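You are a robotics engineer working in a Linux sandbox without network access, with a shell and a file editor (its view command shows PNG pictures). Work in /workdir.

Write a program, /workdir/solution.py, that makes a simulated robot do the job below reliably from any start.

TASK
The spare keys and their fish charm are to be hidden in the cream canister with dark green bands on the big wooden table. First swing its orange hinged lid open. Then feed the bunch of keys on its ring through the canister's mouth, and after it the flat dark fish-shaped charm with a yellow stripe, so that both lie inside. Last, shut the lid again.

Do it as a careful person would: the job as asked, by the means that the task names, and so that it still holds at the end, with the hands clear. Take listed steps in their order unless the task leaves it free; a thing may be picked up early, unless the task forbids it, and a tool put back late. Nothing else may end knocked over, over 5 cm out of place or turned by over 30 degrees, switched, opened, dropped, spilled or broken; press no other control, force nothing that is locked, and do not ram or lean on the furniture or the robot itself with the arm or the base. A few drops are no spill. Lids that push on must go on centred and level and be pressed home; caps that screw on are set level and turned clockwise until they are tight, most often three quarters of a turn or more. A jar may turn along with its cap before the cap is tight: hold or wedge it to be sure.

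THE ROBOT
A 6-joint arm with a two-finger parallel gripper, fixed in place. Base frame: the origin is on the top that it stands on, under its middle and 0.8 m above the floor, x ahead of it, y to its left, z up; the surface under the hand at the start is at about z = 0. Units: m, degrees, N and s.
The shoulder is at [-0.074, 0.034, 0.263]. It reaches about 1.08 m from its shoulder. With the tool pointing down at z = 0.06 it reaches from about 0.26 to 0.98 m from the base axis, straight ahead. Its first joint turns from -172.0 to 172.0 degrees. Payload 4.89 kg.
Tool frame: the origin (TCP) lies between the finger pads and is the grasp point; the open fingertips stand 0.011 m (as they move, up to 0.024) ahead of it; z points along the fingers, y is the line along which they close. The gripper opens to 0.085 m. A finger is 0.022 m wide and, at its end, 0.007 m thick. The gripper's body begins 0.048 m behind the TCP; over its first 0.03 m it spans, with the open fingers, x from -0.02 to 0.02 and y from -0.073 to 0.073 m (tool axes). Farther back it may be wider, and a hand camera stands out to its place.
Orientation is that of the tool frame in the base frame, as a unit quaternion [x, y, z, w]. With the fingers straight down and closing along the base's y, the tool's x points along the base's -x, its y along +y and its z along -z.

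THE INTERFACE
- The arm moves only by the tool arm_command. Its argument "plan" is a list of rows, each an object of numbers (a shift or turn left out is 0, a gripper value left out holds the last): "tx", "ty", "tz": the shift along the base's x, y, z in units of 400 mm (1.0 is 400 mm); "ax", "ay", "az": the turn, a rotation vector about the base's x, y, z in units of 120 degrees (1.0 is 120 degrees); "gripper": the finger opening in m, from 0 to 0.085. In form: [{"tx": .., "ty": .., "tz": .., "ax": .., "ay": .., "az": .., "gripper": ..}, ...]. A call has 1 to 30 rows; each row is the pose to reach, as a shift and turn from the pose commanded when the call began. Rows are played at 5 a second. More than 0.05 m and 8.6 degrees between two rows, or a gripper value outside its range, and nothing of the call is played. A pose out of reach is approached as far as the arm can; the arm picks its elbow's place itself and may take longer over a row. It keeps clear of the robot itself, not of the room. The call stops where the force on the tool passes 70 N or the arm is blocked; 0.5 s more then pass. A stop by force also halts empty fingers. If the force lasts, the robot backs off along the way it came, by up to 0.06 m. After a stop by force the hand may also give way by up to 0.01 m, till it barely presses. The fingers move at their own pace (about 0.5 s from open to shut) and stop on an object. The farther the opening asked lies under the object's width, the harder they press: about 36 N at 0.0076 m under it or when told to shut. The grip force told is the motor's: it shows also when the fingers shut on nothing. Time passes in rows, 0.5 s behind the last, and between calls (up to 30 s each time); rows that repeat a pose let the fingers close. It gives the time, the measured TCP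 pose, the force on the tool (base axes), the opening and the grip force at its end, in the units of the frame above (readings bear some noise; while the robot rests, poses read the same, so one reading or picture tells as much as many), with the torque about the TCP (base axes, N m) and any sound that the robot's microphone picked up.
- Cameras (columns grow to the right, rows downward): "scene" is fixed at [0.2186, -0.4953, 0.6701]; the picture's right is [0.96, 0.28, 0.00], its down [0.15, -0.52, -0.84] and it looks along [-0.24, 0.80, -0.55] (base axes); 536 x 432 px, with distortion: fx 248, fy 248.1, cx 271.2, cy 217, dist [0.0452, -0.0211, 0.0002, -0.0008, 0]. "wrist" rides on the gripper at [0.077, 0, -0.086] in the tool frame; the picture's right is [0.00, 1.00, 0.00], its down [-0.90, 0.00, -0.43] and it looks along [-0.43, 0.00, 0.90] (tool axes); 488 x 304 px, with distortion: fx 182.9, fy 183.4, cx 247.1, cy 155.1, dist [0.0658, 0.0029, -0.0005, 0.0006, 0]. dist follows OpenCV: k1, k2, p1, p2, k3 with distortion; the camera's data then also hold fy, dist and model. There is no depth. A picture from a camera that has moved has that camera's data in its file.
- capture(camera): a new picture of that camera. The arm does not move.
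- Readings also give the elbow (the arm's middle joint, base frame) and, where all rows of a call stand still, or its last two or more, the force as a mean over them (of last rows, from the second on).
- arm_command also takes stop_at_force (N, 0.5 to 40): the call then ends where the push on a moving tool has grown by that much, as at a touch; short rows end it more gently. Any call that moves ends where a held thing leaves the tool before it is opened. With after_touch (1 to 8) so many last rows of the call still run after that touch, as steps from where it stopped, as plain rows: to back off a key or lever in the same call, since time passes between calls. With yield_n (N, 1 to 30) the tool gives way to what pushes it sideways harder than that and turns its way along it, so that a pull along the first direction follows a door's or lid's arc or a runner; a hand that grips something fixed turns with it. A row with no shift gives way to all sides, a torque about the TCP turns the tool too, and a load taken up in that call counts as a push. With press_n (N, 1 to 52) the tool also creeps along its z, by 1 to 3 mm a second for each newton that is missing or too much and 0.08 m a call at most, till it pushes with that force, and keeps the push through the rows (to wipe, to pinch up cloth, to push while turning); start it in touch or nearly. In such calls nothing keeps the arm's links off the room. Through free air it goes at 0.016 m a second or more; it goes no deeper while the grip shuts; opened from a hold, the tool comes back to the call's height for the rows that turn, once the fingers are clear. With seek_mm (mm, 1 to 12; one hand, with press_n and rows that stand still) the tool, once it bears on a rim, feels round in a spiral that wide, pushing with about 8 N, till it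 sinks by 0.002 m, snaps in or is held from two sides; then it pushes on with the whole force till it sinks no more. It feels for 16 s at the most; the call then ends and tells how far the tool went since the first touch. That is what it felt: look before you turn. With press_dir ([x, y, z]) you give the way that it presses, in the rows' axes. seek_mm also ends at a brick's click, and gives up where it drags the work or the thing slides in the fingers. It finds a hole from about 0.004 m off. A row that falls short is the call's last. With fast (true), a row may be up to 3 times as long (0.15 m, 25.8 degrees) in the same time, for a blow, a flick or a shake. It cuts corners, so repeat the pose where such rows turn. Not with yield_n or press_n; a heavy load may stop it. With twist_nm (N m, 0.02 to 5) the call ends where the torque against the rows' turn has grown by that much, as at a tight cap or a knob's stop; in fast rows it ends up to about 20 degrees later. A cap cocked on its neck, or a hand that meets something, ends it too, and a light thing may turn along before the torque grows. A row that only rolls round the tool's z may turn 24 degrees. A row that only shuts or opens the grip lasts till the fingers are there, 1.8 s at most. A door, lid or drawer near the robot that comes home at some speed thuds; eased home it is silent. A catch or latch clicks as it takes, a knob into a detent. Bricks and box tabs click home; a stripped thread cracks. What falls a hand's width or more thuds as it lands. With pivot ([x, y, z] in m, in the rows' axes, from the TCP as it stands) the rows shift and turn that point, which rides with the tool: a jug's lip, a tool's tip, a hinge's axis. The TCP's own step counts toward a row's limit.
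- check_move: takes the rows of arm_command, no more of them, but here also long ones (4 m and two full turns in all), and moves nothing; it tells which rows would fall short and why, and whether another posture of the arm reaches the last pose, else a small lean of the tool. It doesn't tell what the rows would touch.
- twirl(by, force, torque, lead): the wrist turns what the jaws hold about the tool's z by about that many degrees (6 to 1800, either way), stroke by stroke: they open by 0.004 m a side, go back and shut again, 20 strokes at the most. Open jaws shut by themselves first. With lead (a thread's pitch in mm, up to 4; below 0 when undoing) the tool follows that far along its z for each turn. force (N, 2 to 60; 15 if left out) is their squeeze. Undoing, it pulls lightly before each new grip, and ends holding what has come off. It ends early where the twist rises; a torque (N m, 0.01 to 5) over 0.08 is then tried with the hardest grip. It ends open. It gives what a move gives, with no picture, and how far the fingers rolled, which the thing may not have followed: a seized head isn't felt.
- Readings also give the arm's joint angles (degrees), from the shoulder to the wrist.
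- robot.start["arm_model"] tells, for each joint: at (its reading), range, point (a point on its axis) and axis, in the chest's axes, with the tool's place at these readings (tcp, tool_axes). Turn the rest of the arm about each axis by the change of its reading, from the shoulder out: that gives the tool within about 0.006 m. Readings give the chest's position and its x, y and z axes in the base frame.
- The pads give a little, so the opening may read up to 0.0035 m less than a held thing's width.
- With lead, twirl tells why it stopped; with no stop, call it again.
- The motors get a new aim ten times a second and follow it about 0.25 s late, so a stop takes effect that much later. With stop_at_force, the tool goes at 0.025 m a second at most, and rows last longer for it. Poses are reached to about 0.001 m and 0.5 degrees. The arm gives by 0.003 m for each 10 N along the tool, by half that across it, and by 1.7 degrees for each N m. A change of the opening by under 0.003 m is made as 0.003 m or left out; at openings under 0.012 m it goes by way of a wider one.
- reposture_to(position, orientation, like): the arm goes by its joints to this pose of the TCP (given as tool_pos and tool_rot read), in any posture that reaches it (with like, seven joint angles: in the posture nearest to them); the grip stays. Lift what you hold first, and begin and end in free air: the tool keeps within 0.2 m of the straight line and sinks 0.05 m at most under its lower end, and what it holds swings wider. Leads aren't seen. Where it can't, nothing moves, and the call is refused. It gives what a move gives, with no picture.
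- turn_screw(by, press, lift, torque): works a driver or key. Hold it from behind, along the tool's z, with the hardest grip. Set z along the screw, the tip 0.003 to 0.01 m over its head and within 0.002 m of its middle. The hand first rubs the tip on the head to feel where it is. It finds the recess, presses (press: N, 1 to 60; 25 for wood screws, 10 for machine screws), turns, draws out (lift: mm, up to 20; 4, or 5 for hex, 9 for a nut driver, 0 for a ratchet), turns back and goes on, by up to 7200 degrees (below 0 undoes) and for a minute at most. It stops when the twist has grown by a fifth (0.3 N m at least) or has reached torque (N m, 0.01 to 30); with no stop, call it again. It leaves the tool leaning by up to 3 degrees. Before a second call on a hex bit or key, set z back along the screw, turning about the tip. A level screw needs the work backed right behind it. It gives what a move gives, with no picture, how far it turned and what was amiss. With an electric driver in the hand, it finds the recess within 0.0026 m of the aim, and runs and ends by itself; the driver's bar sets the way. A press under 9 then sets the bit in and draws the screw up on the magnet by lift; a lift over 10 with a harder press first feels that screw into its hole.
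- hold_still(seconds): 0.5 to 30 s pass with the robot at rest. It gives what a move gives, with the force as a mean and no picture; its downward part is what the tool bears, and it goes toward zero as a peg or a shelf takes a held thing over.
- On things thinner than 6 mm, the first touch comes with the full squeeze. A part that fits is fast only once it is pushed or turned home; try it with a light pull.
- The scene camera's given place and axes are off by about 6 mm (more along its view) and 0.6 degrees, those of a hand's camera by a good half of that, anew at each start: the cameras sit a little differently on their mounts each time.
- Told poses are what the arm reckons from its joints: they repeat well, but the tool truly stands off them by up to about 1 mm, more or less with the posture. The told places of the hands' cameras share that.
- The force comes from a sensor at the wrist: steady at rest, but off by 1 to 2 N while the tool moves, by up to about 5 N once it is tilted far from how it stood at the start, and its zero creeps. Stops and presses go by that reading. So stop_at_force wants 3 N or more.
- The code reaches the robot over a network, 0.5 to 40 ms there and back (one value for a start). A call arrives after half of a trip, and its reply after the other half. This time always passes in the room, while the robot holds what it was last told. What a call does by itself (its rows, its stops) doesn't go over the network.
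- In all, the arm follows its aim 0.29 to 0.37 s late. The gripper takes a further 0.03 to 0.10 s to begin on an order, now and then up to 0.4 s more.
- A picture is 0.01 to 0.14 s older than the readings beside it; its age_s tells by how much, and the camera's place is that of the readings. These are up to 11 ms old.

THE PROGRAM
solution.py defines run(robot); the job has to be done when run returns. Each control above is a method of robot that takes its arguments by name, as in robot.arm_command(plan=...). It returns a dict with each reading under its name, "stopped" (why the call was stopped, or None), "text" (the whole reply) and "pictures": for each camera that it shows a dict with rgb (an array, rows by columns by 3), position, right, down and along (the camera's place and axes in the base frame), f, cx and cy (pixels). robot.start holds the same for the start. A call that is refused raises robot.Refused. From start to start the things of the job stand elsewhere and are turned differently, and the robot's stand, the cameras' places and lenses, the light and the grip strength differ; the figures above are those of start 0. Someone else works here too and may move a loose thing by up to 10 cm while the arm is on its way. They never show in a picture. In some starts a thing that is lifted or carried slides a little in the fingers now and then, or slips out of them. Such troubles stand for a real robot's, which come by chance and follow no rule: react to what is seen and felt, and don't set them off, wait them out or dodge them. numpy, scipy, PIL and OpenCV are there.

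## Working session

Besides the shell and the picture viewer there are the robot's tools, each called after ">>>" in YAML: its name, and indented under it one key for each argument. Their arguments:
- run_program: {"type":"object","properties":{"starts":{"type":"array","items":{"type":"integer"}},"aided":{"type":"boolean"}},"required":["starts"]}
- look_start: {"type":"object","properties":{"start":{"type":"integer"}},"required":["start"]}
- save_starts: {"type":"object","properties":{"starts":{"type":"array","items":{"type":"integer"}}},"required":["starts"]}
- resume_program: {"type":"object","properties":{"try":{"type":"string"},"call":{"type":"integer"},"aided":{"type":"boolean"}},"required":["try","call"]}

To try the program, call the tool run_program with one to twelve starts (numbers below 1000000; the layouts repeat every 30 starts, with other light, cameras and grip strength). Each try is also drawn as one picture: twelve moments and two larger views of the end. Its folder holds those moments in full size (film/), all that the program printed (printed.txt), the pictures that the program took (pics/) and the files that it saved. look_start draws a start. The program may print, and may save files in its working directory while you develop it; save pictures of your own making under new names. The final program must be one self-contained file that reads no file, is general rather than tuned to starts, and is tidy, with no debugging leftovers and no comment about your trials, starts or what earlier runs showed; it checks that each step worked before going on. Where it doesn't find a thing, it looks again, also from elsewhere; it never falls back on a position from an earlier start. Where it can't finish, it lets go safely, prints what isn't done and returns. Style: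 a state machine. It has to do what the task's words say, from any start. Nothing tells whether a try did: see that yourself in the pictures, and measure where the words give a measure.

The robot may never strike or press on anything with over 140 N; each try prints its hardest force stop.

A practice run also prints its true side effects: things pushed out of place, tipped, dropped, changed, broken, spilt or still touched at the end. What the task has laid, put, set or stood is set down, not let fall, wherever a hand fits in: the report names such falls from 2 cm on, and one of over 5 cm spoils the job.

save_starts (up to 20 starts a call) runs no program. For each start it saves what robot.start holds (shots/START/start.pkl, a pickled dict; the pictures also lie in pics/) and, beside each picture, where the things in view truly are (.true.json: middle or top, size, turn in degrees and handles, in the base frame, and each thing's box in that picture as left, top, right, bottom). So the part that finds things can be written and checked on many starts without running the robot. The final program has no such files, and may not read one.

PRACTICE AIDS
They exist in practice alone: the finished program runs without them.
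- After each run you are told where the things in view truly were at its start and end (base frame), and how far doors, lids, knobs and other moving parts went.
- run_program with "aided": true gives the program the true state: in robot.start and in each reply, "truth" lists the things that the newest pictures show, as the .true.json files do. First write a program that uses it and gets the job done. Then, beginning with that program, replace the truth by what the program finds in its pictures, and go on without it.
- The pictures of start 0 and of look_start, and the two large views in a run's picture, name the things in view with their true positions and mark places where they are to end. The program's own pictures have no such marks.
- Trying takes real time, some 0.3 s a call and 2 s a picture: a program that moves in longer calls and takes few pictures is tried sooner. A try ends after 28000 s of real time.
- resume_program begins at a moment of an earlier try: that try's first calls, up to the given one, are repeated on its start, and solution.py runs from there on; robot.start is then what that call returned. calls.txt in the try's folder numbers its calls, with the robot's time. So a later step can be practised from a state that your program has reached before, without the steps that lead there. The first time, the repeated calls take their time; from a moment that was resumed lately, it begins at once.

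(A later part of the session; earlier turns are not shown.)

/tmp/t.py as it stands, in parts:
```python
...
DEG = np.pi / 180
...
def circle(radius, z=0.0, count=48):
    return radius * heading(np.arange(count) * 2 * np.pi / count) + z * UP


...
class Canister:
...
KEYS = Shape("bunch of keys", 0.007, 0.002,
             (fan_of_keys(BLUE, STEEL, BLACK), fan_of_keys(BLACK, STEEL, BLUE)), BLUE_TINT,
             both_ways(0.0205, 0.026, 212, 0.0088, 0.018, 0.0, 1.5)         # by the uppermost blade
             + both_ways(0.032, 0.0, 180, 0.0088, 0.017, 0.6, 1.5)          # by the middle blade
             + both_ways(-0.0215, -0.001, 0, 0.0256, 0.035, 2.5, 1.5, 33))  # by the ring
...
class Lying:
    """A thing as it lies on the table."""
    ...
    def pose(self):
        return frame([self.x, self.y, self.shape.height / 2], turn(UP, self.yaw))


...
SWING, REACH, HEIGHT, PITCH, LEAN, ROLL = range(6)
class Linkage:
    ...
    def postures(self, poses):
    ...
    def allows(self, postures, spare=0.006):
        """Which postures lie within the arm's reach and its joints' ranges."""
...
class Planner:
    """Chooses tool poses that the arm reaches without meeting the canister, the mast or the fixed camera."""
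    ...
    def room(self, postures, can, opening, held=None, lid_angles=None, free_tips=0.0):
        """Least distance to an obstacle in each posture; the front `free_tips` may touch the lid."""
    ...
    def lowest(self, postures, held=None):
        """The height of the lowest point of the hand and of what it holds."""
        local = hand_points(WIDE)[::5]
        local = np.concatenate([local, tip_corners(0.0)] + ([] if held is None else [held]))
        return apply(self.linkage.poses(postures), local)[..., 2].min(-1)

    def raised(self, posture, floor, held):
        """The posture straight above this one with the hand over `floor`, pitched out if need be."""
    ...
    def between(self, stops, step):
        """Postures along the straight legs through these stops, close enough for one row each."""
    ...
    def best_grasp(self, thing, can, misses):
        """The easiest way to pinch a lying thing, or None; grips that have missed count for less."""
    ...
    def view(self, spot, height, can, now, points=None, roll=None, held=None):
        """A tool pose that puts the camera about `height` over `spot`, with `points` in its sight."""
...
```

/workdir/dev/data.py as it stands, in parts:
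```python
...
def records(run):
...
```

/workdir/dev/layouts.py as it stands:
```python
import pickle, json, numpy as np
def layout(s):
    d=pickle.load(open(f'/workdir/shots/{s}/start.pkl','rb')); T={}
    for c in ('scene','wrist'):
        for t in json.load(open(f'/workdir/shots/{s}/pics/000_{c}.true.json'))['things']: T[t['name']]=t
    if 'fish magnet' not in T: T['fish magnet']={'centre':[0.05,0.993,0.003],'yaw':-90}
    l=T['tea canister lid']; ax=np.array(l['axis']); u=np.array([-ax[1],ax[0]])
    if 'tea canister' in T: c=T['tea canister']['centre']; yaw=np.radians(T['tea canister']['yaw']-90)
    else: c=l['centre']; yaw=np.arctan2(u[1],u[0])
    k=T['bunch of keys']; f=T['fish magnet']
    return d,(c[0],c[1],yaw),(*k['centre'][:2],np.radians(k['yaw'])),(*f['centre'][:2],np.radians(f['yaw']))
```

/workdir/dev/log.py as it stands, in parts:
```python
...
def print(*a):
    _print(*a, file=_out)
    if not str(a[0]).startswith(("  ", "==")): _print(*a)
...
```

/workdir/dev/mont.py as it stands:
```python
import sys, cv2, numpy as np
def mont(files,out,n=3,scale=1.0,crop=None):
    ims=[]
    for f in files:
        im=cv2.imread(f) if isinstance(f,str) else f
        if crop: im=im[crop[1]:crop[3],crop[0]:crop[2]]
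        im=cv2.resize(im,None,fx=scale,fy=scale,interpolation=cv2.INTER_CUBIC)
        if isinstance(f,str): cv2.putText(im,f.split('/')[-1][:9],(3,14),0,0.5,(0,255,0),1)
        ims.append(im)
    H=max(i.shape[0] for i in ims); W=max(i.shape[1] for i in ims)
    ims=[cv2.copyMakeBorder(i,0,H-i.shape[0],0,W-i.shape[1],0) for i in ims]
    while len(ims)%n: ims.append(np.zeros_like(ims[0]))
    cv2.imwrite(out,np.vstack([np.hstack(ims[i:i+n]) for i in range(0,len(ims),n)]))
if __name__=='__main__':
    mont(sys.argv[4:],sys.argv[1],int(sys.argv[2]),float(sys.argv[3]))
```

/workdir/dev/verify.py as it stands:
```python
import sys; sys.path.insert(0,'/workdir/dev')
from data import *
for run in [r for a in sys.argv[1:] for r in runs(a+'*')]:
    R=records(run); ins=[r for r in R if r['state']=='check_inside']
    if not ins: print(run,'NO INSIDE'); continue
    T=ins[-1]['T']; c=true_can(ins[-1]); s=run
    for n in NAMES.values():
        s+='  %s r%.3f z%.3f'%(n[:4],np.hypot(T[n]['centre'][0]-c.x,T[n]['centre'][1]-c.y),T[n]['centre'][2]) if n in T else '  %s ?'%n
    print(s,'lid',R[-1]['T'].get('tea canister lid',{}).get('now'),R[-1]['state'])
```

>>> run_program:
  starts: [88,84,66,76,63,56,18,19]
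  aided: true

```text
start 88: the program ran to its end; ended at 249 s after 110 calls; force stops 0; side effects: none; picture: runs/030_start88/film.png
truly, at the start (base frame, m): tea canister lid middle [0.489, 0.48, 0.134], turned to -0.0 degrees (shut 0.0, open 110.0); bunch of keys middle [0.322, 0.319, 0.003], turned -21.0 degrees; tea canister middle [0.49, 0.479, 0.065], turned -140.0 degrees; fish magnet middle [0.561, 0.561, 0.003], turned -135.0 degrees
truly, at the end (base frame, m): tea canister lid middle [0.489, 0.481, 0.134], turned to -0.0 degrees (shut 0.0, open 110.0); tea canister middle [0.489, 0.48, 0.065], turned -140.0 degrees; cork middle [0.247, 0.361, 0.015], turned -135.0 degrees; shelled walnut middle [0.315, 0.626, 0.006], turned -135.0 degrees; shelled walnut middle [0.29, 0.601, 0.006], turned -135.0 degrees; walnut middle [0.207, 0.49, 0.016], turned 168.0 degrees; shelled walnut middle [0.29, 0.652, 0.006], turned -135.0 degrees; shelled walnut middle [0.264, 0.626, 0.006], turned -135.0 degrees; walnut middle [0.176, 0.459, 0.016], turned -142.0 degrees; steel catch bowl middle [0.396, 0.764, 0.023], turned 149.0 degrees; walnut middle [0.176, 0.522, 0.016], turned 35.0 degrees; shelled walnut middle [0.264, 0.677, 0.006], turned -135.0 degrees; shelled walnut middle [0.239, 0.652, 0.006], turned -135.0 degrees; walnut middle [0.145, 0.492, 0.015], turned 58.0 degrees; ripe tomato middle [0.532, 0.816, 0.023], turned -151.0 degrees
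truly, parts that move: tea canister lid turns from 0 (shut) to 110 (open) degrees: -0 at the start, -0 to 107.5 on the way, -0 at the end

start 84: the program ran to its end; ended at 238 s after 107 calls; force stops 0; side effects: none; picture: runs/030_start84/film.png
truly, at the start (base frame, m): tea canister lid middle [-0.013, 0.773, 0.134], turned to -0.0 degrees (shut 0.0, open 110.0); bunch of keys middle [0.104, 0.493, 0.003], turned -46.0 degrees; tea canister middle [-0.013, 0.774, 0.065], turned -5.0 degrees; fish magnet middle [0.05, 0.893, 0.003], turned -90.0 degrees; cork middle [-0.03, 0.53, 0.015], turned -90.0 degrees; walnut middle [-0.15, 0.593, 0.016], turned -147.0 degrees; walnut middle [-0.15, 0.55, 0.016], turned -97.0 degrees; walnut middle [-0.195, 0.594, 0.016], turned 80.0 degrees; walnut middle [-0.195, 0.551, 0.015], turned 103.0 degrees; shelled walnut middle [-0.17, 0.73, 0.006], turned -90.0 degrees; pomegranate middle [-0.179, 0.38, 0.034], turned -21.0 degrees; shelled walnut middle [-0.206, 0.73, 0.006], turned -90.0 degrees; shelled walnut middle [-0.17, 0.766, 0.006], turned -90.0 degrees
truly, at the end (base frame, m): tea canister lid middle [-0.012, 0.774, 0.134], turned to -0.0 degrees (shut 0.0, open 110.0); tea canister middle [-0.012, 0.775, 0.065], turned -4.0 degrees; shelled walnut middle [-0.17, 0.766, 0.006], turned -90.0 degrees; shelled walnut middle [-0.17, 0.73, 0.006], turned -90.0 degrees; shelled walnut middle [-0.206, 0.766, 0.006], turned -90.0 degrees; steel catch bowl middle [-0.21, 0.92, 0.023], turned -166.0 degrees; shelled walnut middle [-0.206, 0.73, 0.006], turned -90.0 degrees; shelled walnut middle [-0.242, 0.766, 0.006], turned -90.0 degrees; shelled walnut middle [-0.242, 0.73, 0.006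], turned -90.0 degrees; walnut middle [-0.15, 0.593, 0.016], turned -147.0 degrees; ripe tomato middle [-0.218, 1.053, 0.024], turned -131.0 degrees; walnut middle [-0.195, 0.594, 0.016], turned 80.0 degrees; brass pestle middle [-0.33, 0.715, 0.075], turned -90.0 degrees; ripe tomato middle [-0.15, 1.119, 0.024], turned -80.0 degrees
truly, parts that move: tea canister lid turns from 0 (shut) to 110 (open) degrees: -0 at the start, -0 to 107.3 on the way, -0 at the end
MOVED call 92 t 204 feed bunch of keys [-0.033, 0.777] -87.0 -> [-0.021, 0.779] -67.0 tool [-0.01  0.78  0.12] [-0.01  0.78  0.19]

start 66: the program ran to its end; ended at 247 s after 120 calls; force stops 0; side effects: none; picture: runs/030_start66/film.png
truly, at the start (base frame, m): tea canister lid middle [0.448, 0.479, 0.134], turned to -0.0 degrees (shut 0.0, open 110.0); bunch of keys middle [0.599, 0.384, 0.003], turned -46.0 degrees; tea canister middle [0.447, 0.479, 0.065], turned 40.0 degrees; fish magnet middle [0.632, 0.561, 0.003], turned -135.0 degrees
truly, at the end (base frame, m): tea canister lid middle [0.447, 0.48, 0.134], turned to -0.0 degrees (shut 0.0, open 110.0); shelled walnut middle [0.386, 0.626, 0.006], turned -135.0 degrees; walnut middle [0.277, 0.49, 0.016], turned 168.0 degrees; shelled walnut middle [0.36, 0.652, 0.006], turned -135.0 degrees; walnut middle [0.246, 0.522, 0.016], turned 35.0 degrees; walnut middle [0.247, 0.459, 0.016], turned -142.0 degrees; cork middle [0.318, 0.361, 0.015], turned -135.0 degrees; walnut middle [0.216, 0.492, 0.015], turned 58.0 degrees; brass pestle middle [0.237, 0.704, 0.075], turned -135.0 degrees; steel catch bowl middle [0.467, 0.764, 0.023], turned 149.0 degrees; brass mortar middle [0.12, 0.672, 0.031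], turned -135.0 degrees; pomegranate middle [0.107, 0.36, 0.034], turned -66.0 degrees; ripe tomato middle [0.603, 0.816, 0.023], turned -151.0 degrees; pomegranate middle [0.044, 0.424, 0.034], turned 81.0 degrees; ripe tomato middle [0.555, 0.864, 0.024], turned -176.0 degrees
truly, parts that move: tea canister lid turns from 0 (shut) to 110 (open) degrees: -0 at the start, -0 to 104.8 on the way, -0 at the end
FEED: the bunch of keys slipped out of the fingers
MOVED call 62 t 130 pick bunch of keys [0.544, 0.386] -23.0 -> [0.549, 0.385] -16.0 tool [0.57 0.37 0.03] [0.57 0.37 0.07]
PICK: the bunch of keys slipped out of the fingers

start 76: the program ran to its end; ended at 297 s after 127 calls; force stops 0; side effects: none; picture: runs/030_start76/film.png
truly, at the start (base frame, m): tea canister lid middle [0.118, 0.878, 0.134], turned to -0.0 degrees (shut 0.0, open 110.0); bunch of keys middle [0.108, 0.682, 0.003], turned 74.0 degrees; tea canister middle [0.117, 0.879, 0.065], turned 63.0 degrees; fish magnet middle [0.05, 0.993, 0.003], turned -90.0 degrees; pomegranate middle [-0.179, 0.48, 0.034], turned -21.0 degrees; pomegranate middle [-0.269, 0.481, 0.034], turned 126.0 degrees; pomegranate middle [-0.179, 0.393, 0.035], turned 50.0 degrees; pomegranate middle [-0.267, 0.393, 0.034], turned 47.0 degrees; walnut middle [-0.195, 0.651, 0.015], turned 103.0 degrees; walnut middle [-0.15, 0.65, 0.016], turned -97.0 degrees; walnut middle [-0.195, 0.694, 0.016], turned 80.0 degrees
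truly, at the end (base frame, m): tea canister lid middle [0.119, 0.879, 0.134], turned to -0.0 degrees (shut 0.0, open 110.0); tea canister middle [0.118, 0.879, 0.065], turned 62.0 degrees; shelled walnut middle [-0.17, 0.83, 0.006], turned -90.0 degrees; cork middle [-0.03, 0.63, 0.015], turned -90.0 degrees; shelled walnut middle [-0.206, 0.866, 0.006], turned -90.0 degrees; shelled walnut middle [-0.206, 0.83, 0.006], turned -90.0 degrees; walnut middle [-0.15, 0.693, 0.016], turned -147.0 degrees; steel catch bowl middle [-0.21, 1.02, 0.023], turned -166.0 degrees; walnut middle [-0.15, 0.65, 0.016], turned -97.0 degrees; shelled walnut middle [-0.242, 0.866, 0.006], turned -90.0 degrees; shelled walnut middle [-0.242, 0.83, 0.006], turned -90.0 degrees; walnut middle [-0.195, 0.694, 0.016], turned 80.0 degrees; ripe tomato middle [-0.15, 1.153, 0.023], turned -106.0 degrees; walnut middle [-0.195, 0.651, 0.015], turned 103.0 degrees; brass pestle middle [-0.33, 0.815, 0.075], turned -90.0 degrees; ripe tomato middle [-0.218, 1.153, 0.024], turned -131.0 degrees
truly, parts that move: tea canister lid turns from 0 (shut) to 110 (open) degrees: -0 at the start, -0 to 106.4 on the way, -0 at the end
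MOVED call 61 t 145 feed bunch of keys [0.079, 0.717] -173.0 -> [0.079, 0.719] -172.0 tool [0.09 0.72 0.18] [0.09 0.71 0.17]
FEED: the bunch of keys slipped out of the fingers

start 63: the program ran to its end; ended at 279 s after 122 calls; force stops 0; side effects: none; picture: runs/030_start63/film.png
truly, at the start (base frame, m): tea canister lid middle [0.579, 0.565, 0.134], turned to -0.0 degrees (shut 0.0, open 110.0); bunch of keys middle [0.262, 0.416, 0.003], turned 23.0 degrees; tea canister middle [0.579, 0.566, 0.065], turned -14.0 degrees; fish magnet middle [0.667, 0.667, 0.003], turned -135.0 degrees; pomegranate middle [0.142, 0.466, 0.034], turned -66.0 degrees; pomegranate middle [0.079, 0.53, 0.034], turned 81.0 degrees; pomegranate middle [0.08, 0.405, 0.035], turned 5.0 degrees; pomegranate middle [0.018, 0.467, 0.034], turned 2.0 degrees; walnut middle [0.251, 0.598, 0.015], turned 58.0 degrees; walnut middle [0.282, 0.565, 0.016], turned -142.0 degrees; dried lime middle [0.011, 0.329, 0.015], turned 68.0 degrees; dried lime middle [-0.021, 0.36, 0.015], turned -73.0 degrees; dried lime middle [0.043, 0.297, 0.015], turned 76.0 degrees; walnut middle [0.282, 0.628, 0.016], turned 35.0 degrees; walnut middle [0.313, 0.596, 0.016], turned 168.0 degrees; cork middle [0.354, 0.467, 0.015], turned -135.0 degrees
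truly, at the end (base frame, m): tea canister lid middle [0.58, 0.566, 0.134], turned to -0.0 degrees (shut 0.0, open 110.0); tea canister middle [0.581, 0.567, 0.065], turned -14.0 degrees; shelled walnut middle [0.421, 0.732, 0.006], turned -135.0 degrees; shelled walnut middle [0.396, 0.707, 0.006], turned -135.0 degrees; shelled walnut middle [0.396, 0.758, 0.006], turned -135.0 degrees; shelled walnut middle [0.37, 0.732, 0.006], turned -135.0 degrees; steel catch bowl middle [0.502, 0.87, 0.023], turned 149.0 degrees; walnut middle [0.313, 0.596, 0.016], turned 168.0 degrees; cork middle [0.354, 0.467, 0.015], turned -135.0 degrees; shelled walnut middle [0.37, 0.783, 0.006], turned -135.0 degrees; shelled walnut middle [0.345, 0.758, 0.006], turned -135.0 degrees; walnut middle [0.282, 0.628, 0.016], turned 35.0 degrees; walnut middle [0.282, 0.565, 0.016], turned -142.0 degrees; ripe tomato middle [0.639, 0.922, 0.023], turned -151.0 degrees; walnut middle [0.251, 0.598, 0.015], turned 58.0 degrees; brass pestle middle [0.272, 0.81, 0.075], turned -135.0 degrees
truly, parts that move: tea canister lid turns from 0 (shut) to 110 (open) degrees: -0 at the start, -0 to 105.3 on the way, -0 at the end
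FEED: the bunch of keys slipped out of the fingers

start 56: the program ran to its end; ended at 152 s after 64 calls; force stops 0; side effects: none; picture: runs/030_start56/film.png
truly, at the start (base frame, m): tea canister lid middle [0.036, 0.712, 0.134], turned to -0.0 degrees (shut 0.0, open 110.0); bunch of keys middle [0.045, 0.444, 0.003], turned -54.0 degrees; tea canister middle [0.036, 0.711, 0.065], turned 170.0 degrees; fish magnet middle [0.0, 0.843, 0.003], turned -90.0 degrees
truly, at the end (base frame, m): tea canister lid middle [0.025, 0.642, 0.183], turned to 106.4 degrees (shut 0.0, open 110.0); bunch of keys middle [-0.027, 0.378, 0.003], turned -58.0 degrees; tea canister middle [0.037, 0.711, 0.065], turned 170.0 degrees; fish magnet middle [0.0, 0.843, 0.003], turned -90.0 degrees; cork middle [-0.08, 0.48, 0.015], turned -90.0 degrees; walnut middle [-0.2, 0.543, 0.016], turned -147.0 degrees
truly, parts that move: tea canister lid turns from 0 (shut) to 110 (open) degrees: -0 at the start, -0 to 106.4 on the way, 106.4 at the end
MOVED call 33 t 76 pick bunch of keys [0.045, 0.444] -54.0 -> [0.037, 0.438] -54.0 tool [0.08 0.44 0.07] [0.08 0.44 0.06]
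MOVED call 34 t 78 pick bunch of keys [0.037, 0.438] -54.0 -> [-0.007, 0.402] -50.0 tool [0.08 0.44 0.06] [0.08 0.44 0.03]
PICK: the fingers missed the bunch of keys
FEED: the bunch of keys slipped out of the fingers
PICK: there is no free way to the next place
PICK: there is no free way to the next place
PICK: there is no free way to the next place
PICK: there is no free way to the next place
PICK: there is no free way to the next place
PICK: there is no free way to the next place
PICK: there is no free way to the next place
PICK: there is no free way to the next place
PICK: there is no free way to the next place
PICK: there is no free way to the next place
PICK: there is no free way to the next place
PICK: there is no free way to the next place
PICK: there is no free way to the next place
PICK: there is no free way to the next place
PICK: there is no free way to the next place
PICK: there is no free way to the next place
Gave up at PICK. Not done: the bunch of keys into the canister, the fish into the canister, the lid shut over them.

start 18: the program ran to its end; ended at 229 s after 100 calls; force stops 0; side effects: none; picture: runs/030_start18/film.png
truly, at the start (base frame, m): tea canister lid middle [0.638, 0.49, 0.134], turned to -0.0 degrees (shut 0.0, open 110.0); bunch of keys middle [0.421, 0.523, 0.003], turned -45.0 degrees; tea canister middle [0.637, 0.49, 0.065], turned 112.0 degrees; fish magnet middle [0.702, 0.632, 0.003], turned -135.0 degrees; cork middle [0.389, 0.431, 0.015], turned -135.0 degrees; walnut middle [0.318, 0.53, 0.016], turned -142.0 degrees; pomegranate middle [0.177, 0.43, 0.034], turned -66.0 degrees; walnut middle [0.348, 0.561, 0.016], turned 168.0 degrees; walnut middle [0.287, 0.563, 0.015], turned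 58.0 degrees
truly, at the end (base frame, m): tea canister lid middle [0.638, 0.491, 0.134], turned to -0.0 degrees (shut 0.0, open 110.0); tea canister middle [0.637, 0.491, 0.065], turned 113.0 degrees; cork middle [0.389, 0.431, 0.015], turned -135.0 degrees; walnut middle [0.348, 0.561, 0.016], turned 168.0 degrees; shelled walnut middle [0.431, 0.671, 0.006], turned -135.0 degrees; shelled walnut middle [0.457, 0.697, 0.006], turned -135.0 degrees; walnut middle [0.318, 0.53, 0.016], turned -142.0 degrees; shelled walnut middle [0.406, 0.697, 0.006], turned -135.0 degrees; walnut middle [0.317, 0.593, 0.016], turned 35.0 degrees; shelled walnut middle [0.431, 0.722, 0.006], turned -135.0 degrees; walnut middle [0.287, 0.563, 0.015], turned 58.0 degrees; shelled walnut middle [0.38, 0.722, 0.006], turned -135.0 degrees; shelled walnut middle [0.406, 0.748, 0.006], turned -135.0 degrees; steel catch bowl middle [0.537, 0.834, 0.023], turned 149.0 degrees; brass pestle middle [0.308, 0.774, 0.075], turned -135.0 degrees
truly, parts that move: tea canister lid turns from 0 (shut) to 110 (open) degrees: -0 at the start, -0 to 105.7 on the way, -0 at the end
MOVED call 39 t 96 pick bunch of keys [0.421, 0.524] -46.0 -> [0.428, 0.522] -44.0 tool [0.45 0.53 0.02] [0.45 0.53 0.07]
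PICK: the bunch of keys slipped out of the fingers

start 19: the program ran to its end; ended at 197 s after 85 calls; force stops 0; side effects: none; picture: runs/030_start19/film.png
truly, at the start (base frame, m): tea canister lid middle [0.431, 0.47, 0.134], turned to -0.0 degrees (shut 0.0, open 110.0); bunch of keys middle [0.391, 0.285, 0.003], turned -36.0 degrees; tea canister middle [0.431, 0.471, 0.065], turned -21.0 degrees; fish magnet middle [0.667, 0.596, 0.003], turned -135.0 degrees; walnut cracker lever middle [-0.126, 0.79, 0.213], turned to 98.0 degrees (shut 0.0, open 100.0); brass mortar middle [0.156, 0.707, 0.031], turned -135.0 degrees; pomegranate middle [0.079, 0.459, 0.034], turned 81.0 degrees; brass pestle middle [0.272, 0.739, 0.075], turned -135.0 degrees; walnut middle [0.251, 0.527, 0.015], turned 58.0 degrees; pomegranate middle [0.142, 0.395, 0.034], turned -66.0 degrees; walnut middle [0.282, 0.557, 0.016], turned 35.0 degrees; pomegranate middle [0.018, 0.396, 0.034], turned 2.0 degrees; walnut middle [0.282, 0.495, 0.016], turned -142.0 degrees; walnut middle [0.313, 0.525, 0.016], turned 168.0 degrees; pomegranate middle [0.08, 0.334, 0.035], turned 5.0 degrees
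truly, at the end (base frame, m): tea canister lid middle [0.432, 0.471, 0.134], turned to -0.0 degrees (shut 0.0, open 110.0); walnut middle [0.313, 0.525, 0.016], turned 168.0 degrees; shelled walnut middle [0.396, 0.636, 0.006], turned -135.0 degrees; cork middle [0.354, 0.396, 0.015], turned -135.0 degrees; shelled walnut middle [0.421, 0.662, 0.006], turned -135.0 degrees; walnut middle [0.282, 0.495, 0.016], turned -142.0 degrees; walnut middle [0.282, 0.557, 0.016], turned 35.0 degrees; shelled walnut middle [0.37, 0.662, 0.006], turned -135.0 degrees; shelled walnut middle [0.396, 0.687, 0.006], turned -135.0 degrees; walnut middle [0.251, 0.527, 0.015], turned 58.0 degrees; shelled walnut middle [0.345, 0.687, 0.006], turned -135.0 degrees; shelled walnut middle [0.37, 0.712, 0.006], turned -135.0 degrees; brass pestle middle [0.272, 0.739, 0.075], turned -135.0 degrees; steel catch bowl middle [0.502, 0.799, 0.023], turned 149.0 degrees; pomegranate middle [0.142, 0.395, 0.034], turned -66.0 degrees; brass mortar middle [0.156, 0.707, 0.031], turned -135.0 degrees
truly, parts that move: tea canister lid turns from 0 (shut) to 110 (open) degrees: -0 at the start, -0 to 105.1 on the way, -0 at the end; walnut cracker lever turns from 0 (shut) to 100 (open) degrees: 98 at the start, 98 to 98 on the way, 98 at the end
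```

```bash
cd /workdir; for r in runs/030*; do awk -v r=$r '/^== pick/{th=$3} /^      grasp/{if(th=="bunch"||th=="keys"){if(g!="")print r,g,res; g=$0;res="ok"} else {if(g!="")print r,g,res; g=""}} /slipped/{res="SLIP"} /missed|come down/{res="MISS"} END{if(g!="")print r,g,res}' $r/log.txt; done | cut -c6- | tr -s ' '; python3 dev/verify.py 030; sed -n '/^== pick/,$p' runs/030_start56/log.txt | cut -c1-220 | head -75
```

```text
030_start18 grasp 0.0205 0.026 212 tilt 0 cost 0.05 SLIP
030_start18 grasp 0.032 0.0 180 tilt 0 cost 0.67 ok
030_start19 grasp 0.0205 0.026 212 tilt 0 cost 0.02 ok
030_start56 grasp 0.0205 0.026 212 tilt 0 cost 0.08 MISS
030_start56 grasp 0.032 0.0 180 tilt 0 cost 0.71 SLIP
030_start63 grasp 0.0205 0.026 212 tilt 0 cost 0.01 SLIP
030_start63 grasp 0.032 0.0 180 tilt 0 cost 0.62 ok
030_start66 grasp 0.0205 0.026 212 tilt 0 cost 0.03 SLIP
030_start66 grasp 0.032 0.0 180 tilt 9 cost 0.77 SLIP
030_start66 grasp 0.0205 0.026 212 tilt 0 cost 0.01 ok
030_start76 grasp 0.0205 0.026 212 tilt 0 cost 0.03 SLIP
030_start76 grasp 0.032 0.0 180 tilt 0 cost 0.69 ok
030_start84 grasp 0.0205 0.026 212 tilt 0 cost 0.07 ok
030_start88 grasp 0.0205 0.026 212 tilt 0 cost 0.02 ok
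030_start18  bunc r0.001 z0.007  fish r0.006 z0.014 lid -0.0 check_canister
030_start19  bunc r0.003 z0.007  fish r0.003 z0.016 lid -0.0 check_canister
030_start56 NO INSIDE
030_start63  bunc r0.003 z0.007  fish r0.005 z0.014 lid -0.0 check_canister
030_start66  bunc r0.009 z0.007  fish r0.007 z0.015 lid -0.0 check_canister
030_start76  bunc r0.007 z0.007  fish r0.003 z0.020 lid -0.0 check_canister
030_start84  bunc r0.010 z0.007  fish r0.005 z0.013 lid -0.0 check_canister
030_start88  bunc r0.003 z0.007  fish r0.001 z0.014 lid -0.0 check_canister
== pick bunch of keys can 0.0393 0.7107 yaw 79.7 lid 105.2 cpu 6.4
    28 t71.2 rows 5 {'stop_at_force': 7.0} p [0.1086 0.5082 0.213 ] err [-0.1  0.9  0.1] F [1.3, 0.5, -0.3] op 0.0  
    29 t73.2 rows 7  p [0.0914 0.4138 0.1216] err [-0.3  0.3  0.2] F [1.1, 0.0, 0.1] op 0.0  
   pic 30 eye [0.0449 0.4393 0.2237] keys [0.045, 0.444, 0.003] -54.0/0 gnet [0.0, 0.843, 0.003] -90.0/0 ster [0.037, 0.711, 0.065] 170.0/0  lid [0.025, 0.642, 0.183] 106.4/None
      follow_canister None
      mark_shift [ 0.7 -3.1  0. ]
      find bunch of keys 0.0459 0.4426 yaw 308.0 face 0
    31 t75.3 rows 6  p [0.0782 0.4428 0.0742] err [-0.8  0.4 -0. ] F [1.2, -0.6, 0.1] op 0.0181  
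   pic 32 eye [0.0068 0.4674 0.161 ] keys [0.045, 0.444, 0.003] -54.0/0 gnet [0.0, 0.843, 0.003] -90.0/0 ster [0.037, 0.711, 0.065] 170.0/0  lid [0.025, 0.642, 0.183] 106.4/None
      follow_canister None
      mark_shift [ 0.6 -2.3 -0. ]
      find bunch of keys 0.0459 0.4435 yaw 308.0 face 0
      grasp 0.0205 0.026 212 tilt 0 cost 0.08
    33 t76.5 rows 1  p [0.0785 0.4434 0.0593] err [-0.5  0.1  0.2] F [1.0, -0.1, 0.1] op 0.0181  
MOVED call 33 t 76 pick bunch of keys [0.045, 0.444] -54.0 -> [0.037, 0.438] -54.0 tool [0.08 0.44 0.07] [0.08 0.44 0.06]
    34 t78.5 rows 7 {'stop_at_force': 4.0} p [0.0791 0.4431 0.0332] err [ 0.1 -0.2  0.1] F [0.6, -0.4, -0.1] op 0.0181  
MOVED call 34 t 78 pick bunch of keys [0.037, 0.438] -54.0 -> [-0.007, 0.402] -50.0 tool [0.08 0.44 0.06] [0.08 0.44 0.03]
    35 t81.4 rows 14 {'stop_at_force': 4.0} p [0.0791 0.4436 0.0239] err [0.1 0.3 4.8] F [0.5, -0.2, 0.6] op 0.0181 stopped in row 12: the force on the tool changed b 
    36 t82.2 rows 1  p [0.0782 0.4431 0.025 ] err [-0.8 -0.2  0.4] F [0.8, 0.2, -0.1] op 0.0181  
    37 t83.5 rows 2  p [0.0782 0.4431 0.025 ] err [-0.8 -0.2  0.4] F [0.8, 0.2, -0.1] op 0.0  
    38 t84.9 rows 1  p [0.0782 0.4432 0.0271] err [0.  0.1 0.1] F [0.5, -0.5, -0.3] op 0.0181  
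    39 t86.1 rows 3  p [0.078  0.4432 0.0771] err [-0.2  0.1  0.1] F [0.5, 0.0, -0.8] op 0.0181  
PICK: the fingers missed the bunch of keys
== pick bunch of keys can 0.0393 0.7107 yaw 79.7 lid 105.2 cpu 7.4
    40 t88.8 rows 8  p [0.076  0.4092 0.1744] err [0.  0.2 0.2] F [1.2, 0.3, -0.6] op 0.0181  
    41 t89.9 rows 2 {'stop_at_force': 7.0} p [0.0724 0.3968 0.176 ] err [-0.4  0.  -0.2] F [1.2, 0.3, -0.8] op 0.0181  
    42 t91.3 rows 4  p [0.0724 0.3958 0.1215] err [-0.4 -1.   0.1] F [1.1, 0.2, -0.4] op 0.0181  
   pic 43 eye [0.0463 0.4417 0.2239] keys [-0.007, 0.402, 0.003] -50.0/0 gnet [0.0, 0.843, 0.003] -90.0/0 ster [0.037, 0.711, 0.065] 170.0/0  lid [0.025, 0.642, 0.183] 106.4/None
      follow_canister None
      mark_shift [ 0.3 -3.4  0. ]
      find bunch of keys -0.0066 0.4006 yaw 311.0 face 0
    44 t92.7 rows 2  p [0.0723 0.3969 0.1767] err [-0.5  0.1  0.5] F [1.0, 0.1, -0.9] op 0.0181  
    45 t95.8 rows 5 {'stop_at_force': 7.0} p [0.0144 0.3763 0.1745] err [ 0.  -0.1  0.2] F [1.0, 0.3, -0.4] op 0.0181  
    46 t97.4 rows 5  p [0.014  0.3758 0.0742] err [-0.4 -0.6 -0. ] F [0.1, -0.1, 0.5] op 0.0181  
   pic 47 eye [-0.0355  0.4334  0.1605] keys [-0.007, 0.402, 0.003] -50.0/0 gnet [0.0, 0.843, 0.003] -90.0/0 ster [0.037, 0.711, 0.065] 170.0/0  lid [0.025, 0.642, 0.183] 106.4/None
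      follow_canister None
      mark_shift [ 0.3 -1.8 -0. ]
      find bunch of keys -0.0057 0.4012 yaw 312.0 face 0
      grasp 0.032 0.0 180 tilt 0 cost 0.71
    48 t98.6 rows 1  p [0.0153 0.3771 0.0595] err [-0.4 -0.3  0.4] F [0.7, 0.0, 0.0] op 0.0181  
    49 t100.6 rows 7 {'stop_at_force': 4.0} p [0.0149 0.3772 0.0332] err [-0.8 -0.2  0.1] F [0.8, -0.2, 0.1] op 0.0181  
    50 t103.6 rows 15 {'stop_at_force': 4.0} p [0.0152 0.3773 0.0238] err [-0.5 -0.1  4.7] F [0.3, -0.5, 0.4] op 0.0181 stopped in row 12: the force on the tool changed b 
    51 t104.4 rows 1  p [0.016  0.3777 0.0252] err [0.3 0.3 0.7] F [0.7, 0.0, 0.0] op 0.0181  
    52 t105.6 rows 2  p [0.016  0.3777 0.0251] err [0.3 0.3 0.6] F [0.4, -0.3, 0.0] op 0.0088  
    53 t107.4 rows 6  p [0.0161 0.3771 0.0756] err [ 0.1 -0.6  0.5] F [0.7, -0.4, -1.2] op 0.0088  
== feed bunch of keys can 0.0393 0.7107 yaw 79.7 lid 105.2 cpu 8.6
    54 t109.8 rows 18  p [0.0062 0.3802 0.21  ] err [-38.8 -89.6 -76.7] F [0.9, -0.4, -0.5] op 0.0 stopped in row 7: the held thing left the tool; th ['heard: thud']
    55 t110.8 rows 2  p [0.0062 0.3805 0.1771] err [ 0.  -0.3 -0.1] F [0.4, 0.1, 0.1] op 0.0  
    56 t111.8 rows 2  p [0.0063 0.3807 0.1547] err [ 0.1 -0.1 -0.2] F [1.1, 0.0, 0.3] op 0.0  
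FEED: the bunch of keys slipped out of the fingers
== check_canister bunch of keys can 0.0393 0.7107 yaw 79.7 lid 105.2 cpu 9.2
    57 t113.1 rows 2  p [0.006  0.3805 0.235 ] err [-0.2 -0.3  0.1] F [0.1, 0.2, -0.7] op 0.0  
    58 t115.3 rows 1 {'stop_at_force': 7.0} p [0.0163 0.4184 0.2403] err [0.3 0.  0.6] F [0.3, -0.5, -0.2] op 0.0  
    59 t116.1 rows 1  p [0.0271 0.4557 0.2448] err [ 0.8 -0.1  0.2] F [0.2, -0.2, -0.5] op 0.0  
    60 t118.3 rows 1 {'stop_at_force': 7.0} p [0.0374 0.493  0.2497] err [ 0.4 -0.1  0.1] F [0.6, -0.6, -0.6] op 0.0  
    61 t119.9 rows 5  p [0.0968 0.6776 0.2757] err [ 0.4 -0.1  0.4] F [0.5, 0.0, -0.8] op 0.0  
    62 t121.0 rows 2 {'stop_at_force': 7.0} p [0.0967 0.6774 0.2754] err [ 0.3 -0.3  0.1] F [0.7, -0.5, -0.4] op 0.0  
   pic 63 eye [0.04   0.7092 0.3704] keys [-0.027, 0.378, 0.003] -58.0/0 gnet [0.0, 0.843, 0.003] -90.0/0 ster [0.037, 0.711, 0.065] 170.0/0  lid [0.025, 0.642, 0.183] 106.4/None
      survey_canister 0.0388 0.7108 yaw 79.8 lid 105.1
== find_thing bunch of keys can 0.0388 0.7108 yaw 79.8 lid 105.1 cpu 10.1
      mark_shift [-0.1 -3.1  0. ]
      find bunch of keys -0.0281 0.3733 yaw 298.0 face 0
== pick bunch of keys can 0.0388 0.7108 yaw 79.8 lid 105.1 cpu 12.0
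PICK: there is no free way to the next place
== pick bunch of keys can 0.0388 0.7108 yaw 79.8 lid 105.1 cpu 13.9
PICK: there is no free way to the next place
== pick bunch of keys can 0.0388 0.7108 yaw 79.8 lid 105.1 cpu 15.9
PICK: there is no free way to the next place
== pick bunch of keys can 0.0388 0.7108 yaw 79.8 lid 105.1 cpu 17.8
PICK: there is no free way to the next place
== pick bunch of keys can 0.0388 0.7108 yaw 79.8 lid 105.1 cpu 19.8
PICK: there is no free way to the next place
== pick bunch of keys can 0.0388 0.7108 yaw 79.8 lid 105.1 cpu 21.8
PICK: there is no free way to the next place
== pick bunch of keys can 0.0388 0.7108 yaw 79.8 lid 105.1 cpu 23.7
```

```bash
cd /workdir; cat dev/sim4.py | head -60; ls shots | head -40 | tr '\n' ' '; ls runs/030_start56
```

```text
import sys,time; sys.path[:0]=['/workdir/dev','/tmp']
from t import *
from layouts import layout
from sim_moved import moved
from multiprocessing import Pool
BL=replace(KEYS,grips=KEYS.grips[:4]); RG=replace(KEYS,grips=KEYS.grips[4:])
def one(s):
    rng=np.random.default_rng(s); out=[]; n=0
    d,c,k,f=layout(s); P=Planner(d)
    cases=[(can,k) for can in moved(s,c,k,f,16,rng)]
    for _ in range(16):
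        r=rng.uniform(0.05,0.1); a=rng.uniform(0,7); kk=(k[0]+r*np.cos(a),k[1]+r*np.sin(a),k[2]+rng.uniform(-.25,.25))
        if np.hypot(kk[0]-c[0],kk[1]-c[1])>0.09: cases.append((Canister(*c),kk))
    for can,kk in cases:
        n+=1
        g=P.best_grasp(Lying(BL,*kk),replace(can,angle=WIDE_OPEN),Counter())
        if g and g.cost<3: continue
        gs=[g,P.best_grasp(Lying(BL,*kk),can,Counter()),P.best_grasp(Lying(RG,*kk),replace(can,angle=WIDE_OPEN),Counter()),P.best_grasp(Lying(RG,*kk),can,Counter())]
        print(s,'d %.3f'%np.hypot(kk[0]-can.x,kk[1]-can.y),[x and (x.grip.x,round(x.grip.yaw/DEG),round(x.tilt/DEG),round(float(x.cost),1)) for x in gs],flush=True)
    return n
if __name__=='__main__': print(sum(Pool(2).map(one,range(30),1)))
0 1 10 11 12 13 14 15 16 17 18 19 2 20 21 22 23 24 25 26 27 28 29 3 4 5 6 7 8 9 calls.txt
film
film.png
log.pkl
log.txt
pics
printed.txt
solution.py
```

```bash
cd /workdir; cat dev/layouts.py; cat > dev/exp_route.py <<'E'
import sys; sys.path.insert(0,'/workdir/dev')
from data import *
from layouts import layout
d,c,k,f=layout(26); P=Planner(d)
R=records('030_start56'); r=R[-1]; now=r['tool']
can=Canister(0.0388,0.7108,79.8*DEG,105.1*DEG); th=Lying(KEYS,-0.0281,0.3733,298*DEG)
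m=Counter({KEYS.grips[0]:1,KEYS.grips[2]:1})
g=P.best_grasp(th,can,m); print(g.grip,g.tilt/DEG,g.cost)
spot=th.pose[:3,3]; roll=P.linkage.postures(g.pose)[ROLL]
v=P.view(spot,0.22,can,now,spot+circle(0.05,count=8),roll)
ends=P.linkage.postures(np.array([now,v])); print(ends, v)
for fl in np.arange(0.15,0.32,0.03):
    st=[ends[0],P.raised(ends[0],fl,None),P.raised(ends[1],fl,None),ends[1]]
    print(fl,[None if s is None else s.round(3) for s in st[1:3]])
    if all(s is not None for s in st):
        for k in range(3):
            S=P.between(st[k:k+2],0.012); print('   ',P.linkage.allows(S,spare=0).all(),P.lowest(S).min(),P.room(S,can,0.0).min())
print(P.room(ends,can,0.0),P.lowest(ends))
E
python3 dev/exp_route.py
```

```text
import pickle, json, numpy as np
def layout(s):
    d=pickle.load(open(f'/workdir/shots/{s}/start.pkl','rb')); T={}
    for c in ('scene','wrist'):
        for t in json.load(open(f'/workdir/shots/{s}/pics/000_{c}.true.json'))['things']: T[t['name']]=t
    if 'fish magnet' not in T: T['fish magnet']={'centre':[0.05,0.993,0.003],'yaw':-90}
    l=T['tea canister lid']; ax=np.array(l['axis']); u=np.array([-ax[1],ax[0]])
    if 'tea canister' in T: c=T['tea canister']['centre']; yaw=np.radians(T['tea canister']['yaw']-90)
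    else: c=l['centre']; yaw=np.arctan2(u[1],u[0])
    k=T['bunch of keys']; f=T['fish magnet']
    return d,(c[0],c[1],yaw),(*k['centre'][:2],np.radians(k['yaw'])),(*f['centre'][:2],np.radians(f['yaw']))
Grip(x=0.0205, y=0.026, yaw=3.7000980142279785, width=0.0088, opening=0.018, cost=0.0, least_tilt=0.0) 0.0 0.09381392188955652
[[1.2756 0.5525 0.25   0.0261 0.117  1.7977]
 [1.1277 0.162  0.0849 0.0835 0.2299 1.9227]] [[-0.6861  0.7071 -0.1711  0.01  ]
 [ 0.6861  0.7071  0.1711  0.3352]
 [ 0.2419  0.     -0.9703  0.1214]
 [ 0.      0.      0.      1.    ]]
0.15 [array([1.276, 0.552, 0.25 , 0.026, 0.117, 1.798]), array([1.128, 0.162, 0.14 , 0.083, 0.23 , 1.923])]
    True 0.24995323106159373 0.06305180533042967
    True 0.15 -0.006245959814028146
    True 0.09518725457898683 -0.006245959814028146
0.18 [array([1.276, 0.552, 0.25 , 0.026, 0.117, 1.798]), array([1.128, 0.162, 0.17 , 0.083, 0.23 , 1.923])]
    True 0.24995323106159373 0.06305180533042967
    True 0.17999999999999997 -0.03862745431210915
    True 0.09518725457898683 -0.03862745431210915
0.21 [array([1.276, 0.552, 0.25 , 0.026, 0.117, 1.798]), array([1.128, 0.162, 0.2  , 0.083, 0.23 , 1.923])]
    True 0.24995323106159373 0.06305180533042967
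    True 0.21 -0.060642724020723675
    True 0.09518725457898683 -0.060642724020723675
0.24 [array([1.276, 0.552, 0.25 , 0.026, 0.117, 1.798]), array([1.128, 0.162, 0.23 , 0.083, 0.23 , 1.923])]
    True 0.24995323106159373 0.06305180533042967
    True 0.23999999999999994 -0.0721871320394685
    True 0.09518725457898683 -0.0721871320394685
0.27 [array([1.276, 0.552, 0.27 , 0.026, 0.117, 1.798]), array([1.128, 0.162, 0.26 , 0.083, 0.23 , 1.923])]
    True 0.24995323106159373 0.06305180533042967
    True 0.2694607561873763 -0.07390031007802049
    True 0.09518725457898683 -0.07412885601056333
0.3 [array([1.276, 0.552, 0.3  , 0.026, 0.117, 1.798]), array([1.128, 0.162, 0.29 , 0.083, 0.23 , 1.923])]
    True 0.24995323106159373 0.06305180533042967
    True 0.29946075618737633 -0.0749956133281891
    True 0.09518725457898683 -0.07407523085838896
[0.0631 0.0827] [0.25   0.0952]
```

```bash
cd /workdir; cat dev/sim3.py dev/sim_moved.py | head -120
```

```text
# dry run of the whole motion plan (no perception) on nominal and displaced layouts
import sys,time; sys.path[:0]=['/workdir/dev','/tmp']
from t import *
from layouts import layout
from sim_moved import moved
from multiprocessing import Pool
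def job(P,start,can,K,F):
    pose=start; out=[]; slow=[0]
    def travel(name,goal,c,op,held=None):
        nonlocal pose
        try:
            r=P.route(pose,goal,c,op,held); T=P.linkage.poses(r)
            w=P.could_meet(r,c,op,held)[1:]&(np.diff(T[:,2,3])<0.005); slow[0]+=(np.linalg.norm(np.diff(T[:,:3,3],axis=0),axis=1)*w).sum()/0.025
        except Setback: out.append('ROUTE '+name+' %.3f %.3f'%tuple(P.room(P.linkage.postures(np.array([pose,goal])),c,op,held)))
        pose=goal
    def pick(T,c):
        g=P.best_grasp(T,c,Counter())
        if g is None or g.cost>8: return None
        sp=T.pose[:3,3]; v=P.view(sp,0.22,c,pose,sp+circle(0.05,count=8),P.linkage.postures(g.pose)[ROLL])
        vis=in_sight(v,apply(T.pose,T.shape.outline),c)
        if vis<0.9: out.append('VIS %s %.1f'%(T.shape.name,vis))
        travel('view',v,c,0.0); travel('hover',shifted(g.pose,HOVER*UP),c,g.grip.opening); return g
    try:
        top=can.foot+LID_TOP*UP
        for side in (1,-1): travel('measure',P.view(top,0.18,can,pose,top+circle(0.06,count=12),side*np.pi/2),can,WIDE)
        op=replace(can,angle=WIDE_OPEN)
        g=P.best_grasp(F,op,Counter())
        if g is None or g.cost>AWKWARD:
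            g=pick(F,can)
            if g: travel('aside',shifted(pose,-0.1*heading(np.arctan2(F.y,F.x)-0.9)),can,0.039,Held(F,g.pose,0.039).points) if 0 else None
        b,sw,a=P.lid_lift(can,60*DEG); travel('tab',b,can,TAB_OPENING); pose=a
        c=replace(can,angle=60*DEG); path=P.lid_push(c,WIDE_OPEN); travel('push',path[0],c,0.0); pose=shifted(path[-1],0.03*heading(can.yaw)+0.01*UP)
        top=can.foot+RIM_HEIGHT*UP; pts=np.concatenate([top+circle(0.055,count=8),apply(op.lid_frame(),LID_POINTS[::12])])
        travel('check',P.view(top,0.24,op,pose,pts),op,0.0)
        for T in (K,F):
            g=pick(T,op)
            if g is None: continue
            h=Held(T,g.pose,g.grip.width)
            try: over,deep=P.feeding(op,h.points,h.width+RELEASE)
            except Setback: out.append('NOFEED %s %s %.0f'%(T.shape.name,g.grip,g.tilt/DEG)); continue
            travel('over',over,op,h.width,h.points); travel('inside',P.view(top,0.17,op,pose),op,h.width+RELEASE)
        path=P.lid_push(op,6*DEG); travel('shut',path[0],op,0.0); pose=shifted(path[-1],0.02*UP)
        travel('last',P.view(top,0.18,replace(can,angle=6*DEG),pose,top+circle(0.055,count=8)),replace(can,angle=6*DEG),0.0)
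    except Setback as e: out.append(str(e))
    return out,slow[0]
def one(s):
    rng=np.random.default_rng(s); d,c,k,f=layout(s); P=Planner(d); K,F=Lying(KEYS,*k),Lying(FISH,*f)
    for i,can in enumerate([Canister(*c)]+moved(s,c,k,f,int(sys.argv[1]),rng)):
        out,slow=job(P,P.lookout(np.arctan2(can.y,can.x)),can,K,F)
        if out or (i==0 and s%5==0): print(s,i,'slow %.0f'%slow,out,flush=True)
if __name__=='__main__': Pool(2).map(one,range(30),1)
import sys,time; sys.path[:0]=['/workdir/dev','/tmp']
from t import *
from layouts import layout
import pickle
def best(P,th,can):
    g=P.best_grasp(th,can,Counter())
    return '%5.1f (%2.0f,%4.0f,t%3.0f)'%(g.cost,g.grip.x*1000,g.grip.yaw/DEG,g.tilt/DEG) if g else '      none          '
def moved(s,c,k,f,n,rng):
    out=[]; F=Lying(FISH,*f); K=Lying(KEYS,*k)
    while len(out)<n:
        d=heading(rng.uniform(0,7))*rng.uniform(0.05,0.09); can=Canister(c[0]+d[0],c[1]+d[1],c[2]+rng.uniform(-7,7)*DEG)
        if (can.foot-F.pose[:3,3])@F.pose[:3,1]>0.075: continue
        if min(can.body_distance(apply(T.pose,T.shape.outline)).min() for T in(F,K))<0.008 or min(np.linalg.norm(T.pose[:2,3]-can.foot[:2]) for T in (F,K))<0.06: continue
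        out.append(can)
    return out
if __name__=='__main__':
    rng=np.random.default_rng(0); hard=[]
    for s in range(30):
        d,c,k,f=layout(s); P=Planner(d); o=Canister(*c,WIDE_OPEN); sh=Canister(*c)
        K,F=Lying(KEYS,*k),Lying(FISH,*f); cnt=Counter()
        for can in moved(s,c,k,f,10,rng):
            for T in (K,F):
                g=P.best_grasp(T,replace(can,angle=WIDE_OPEN),Counter())
                if g is None:
                    g=P.best_grasp(T,can,Counter()); cnt[T.shape.name+(' reshut' if g else ' NONE')]+=1
                    if g is None: hard.append((s,T.shape.name,(can.x,can.y,can.yaw)))
            for name,fn in(('lift',lambda:P.lid_lift(can,60*DEG)),('push',lambda:P.lid_push(replace(can,angle=60*DEG),WIDE_OPEN)),('shut',lambda:P.lid_push(replace(can,angle=WIDE_OPEN),6*DEG))):
                try: fn()
                except Setback: cnt['NO '+name]+=1
        print('%2d'%s,'open',best(P,F,o),'shut',best(P,F,sh),dict(cnt),flush=True)
    pickle.dump(hard,open('/workdir/dev/hard.pkl','wb'))
```

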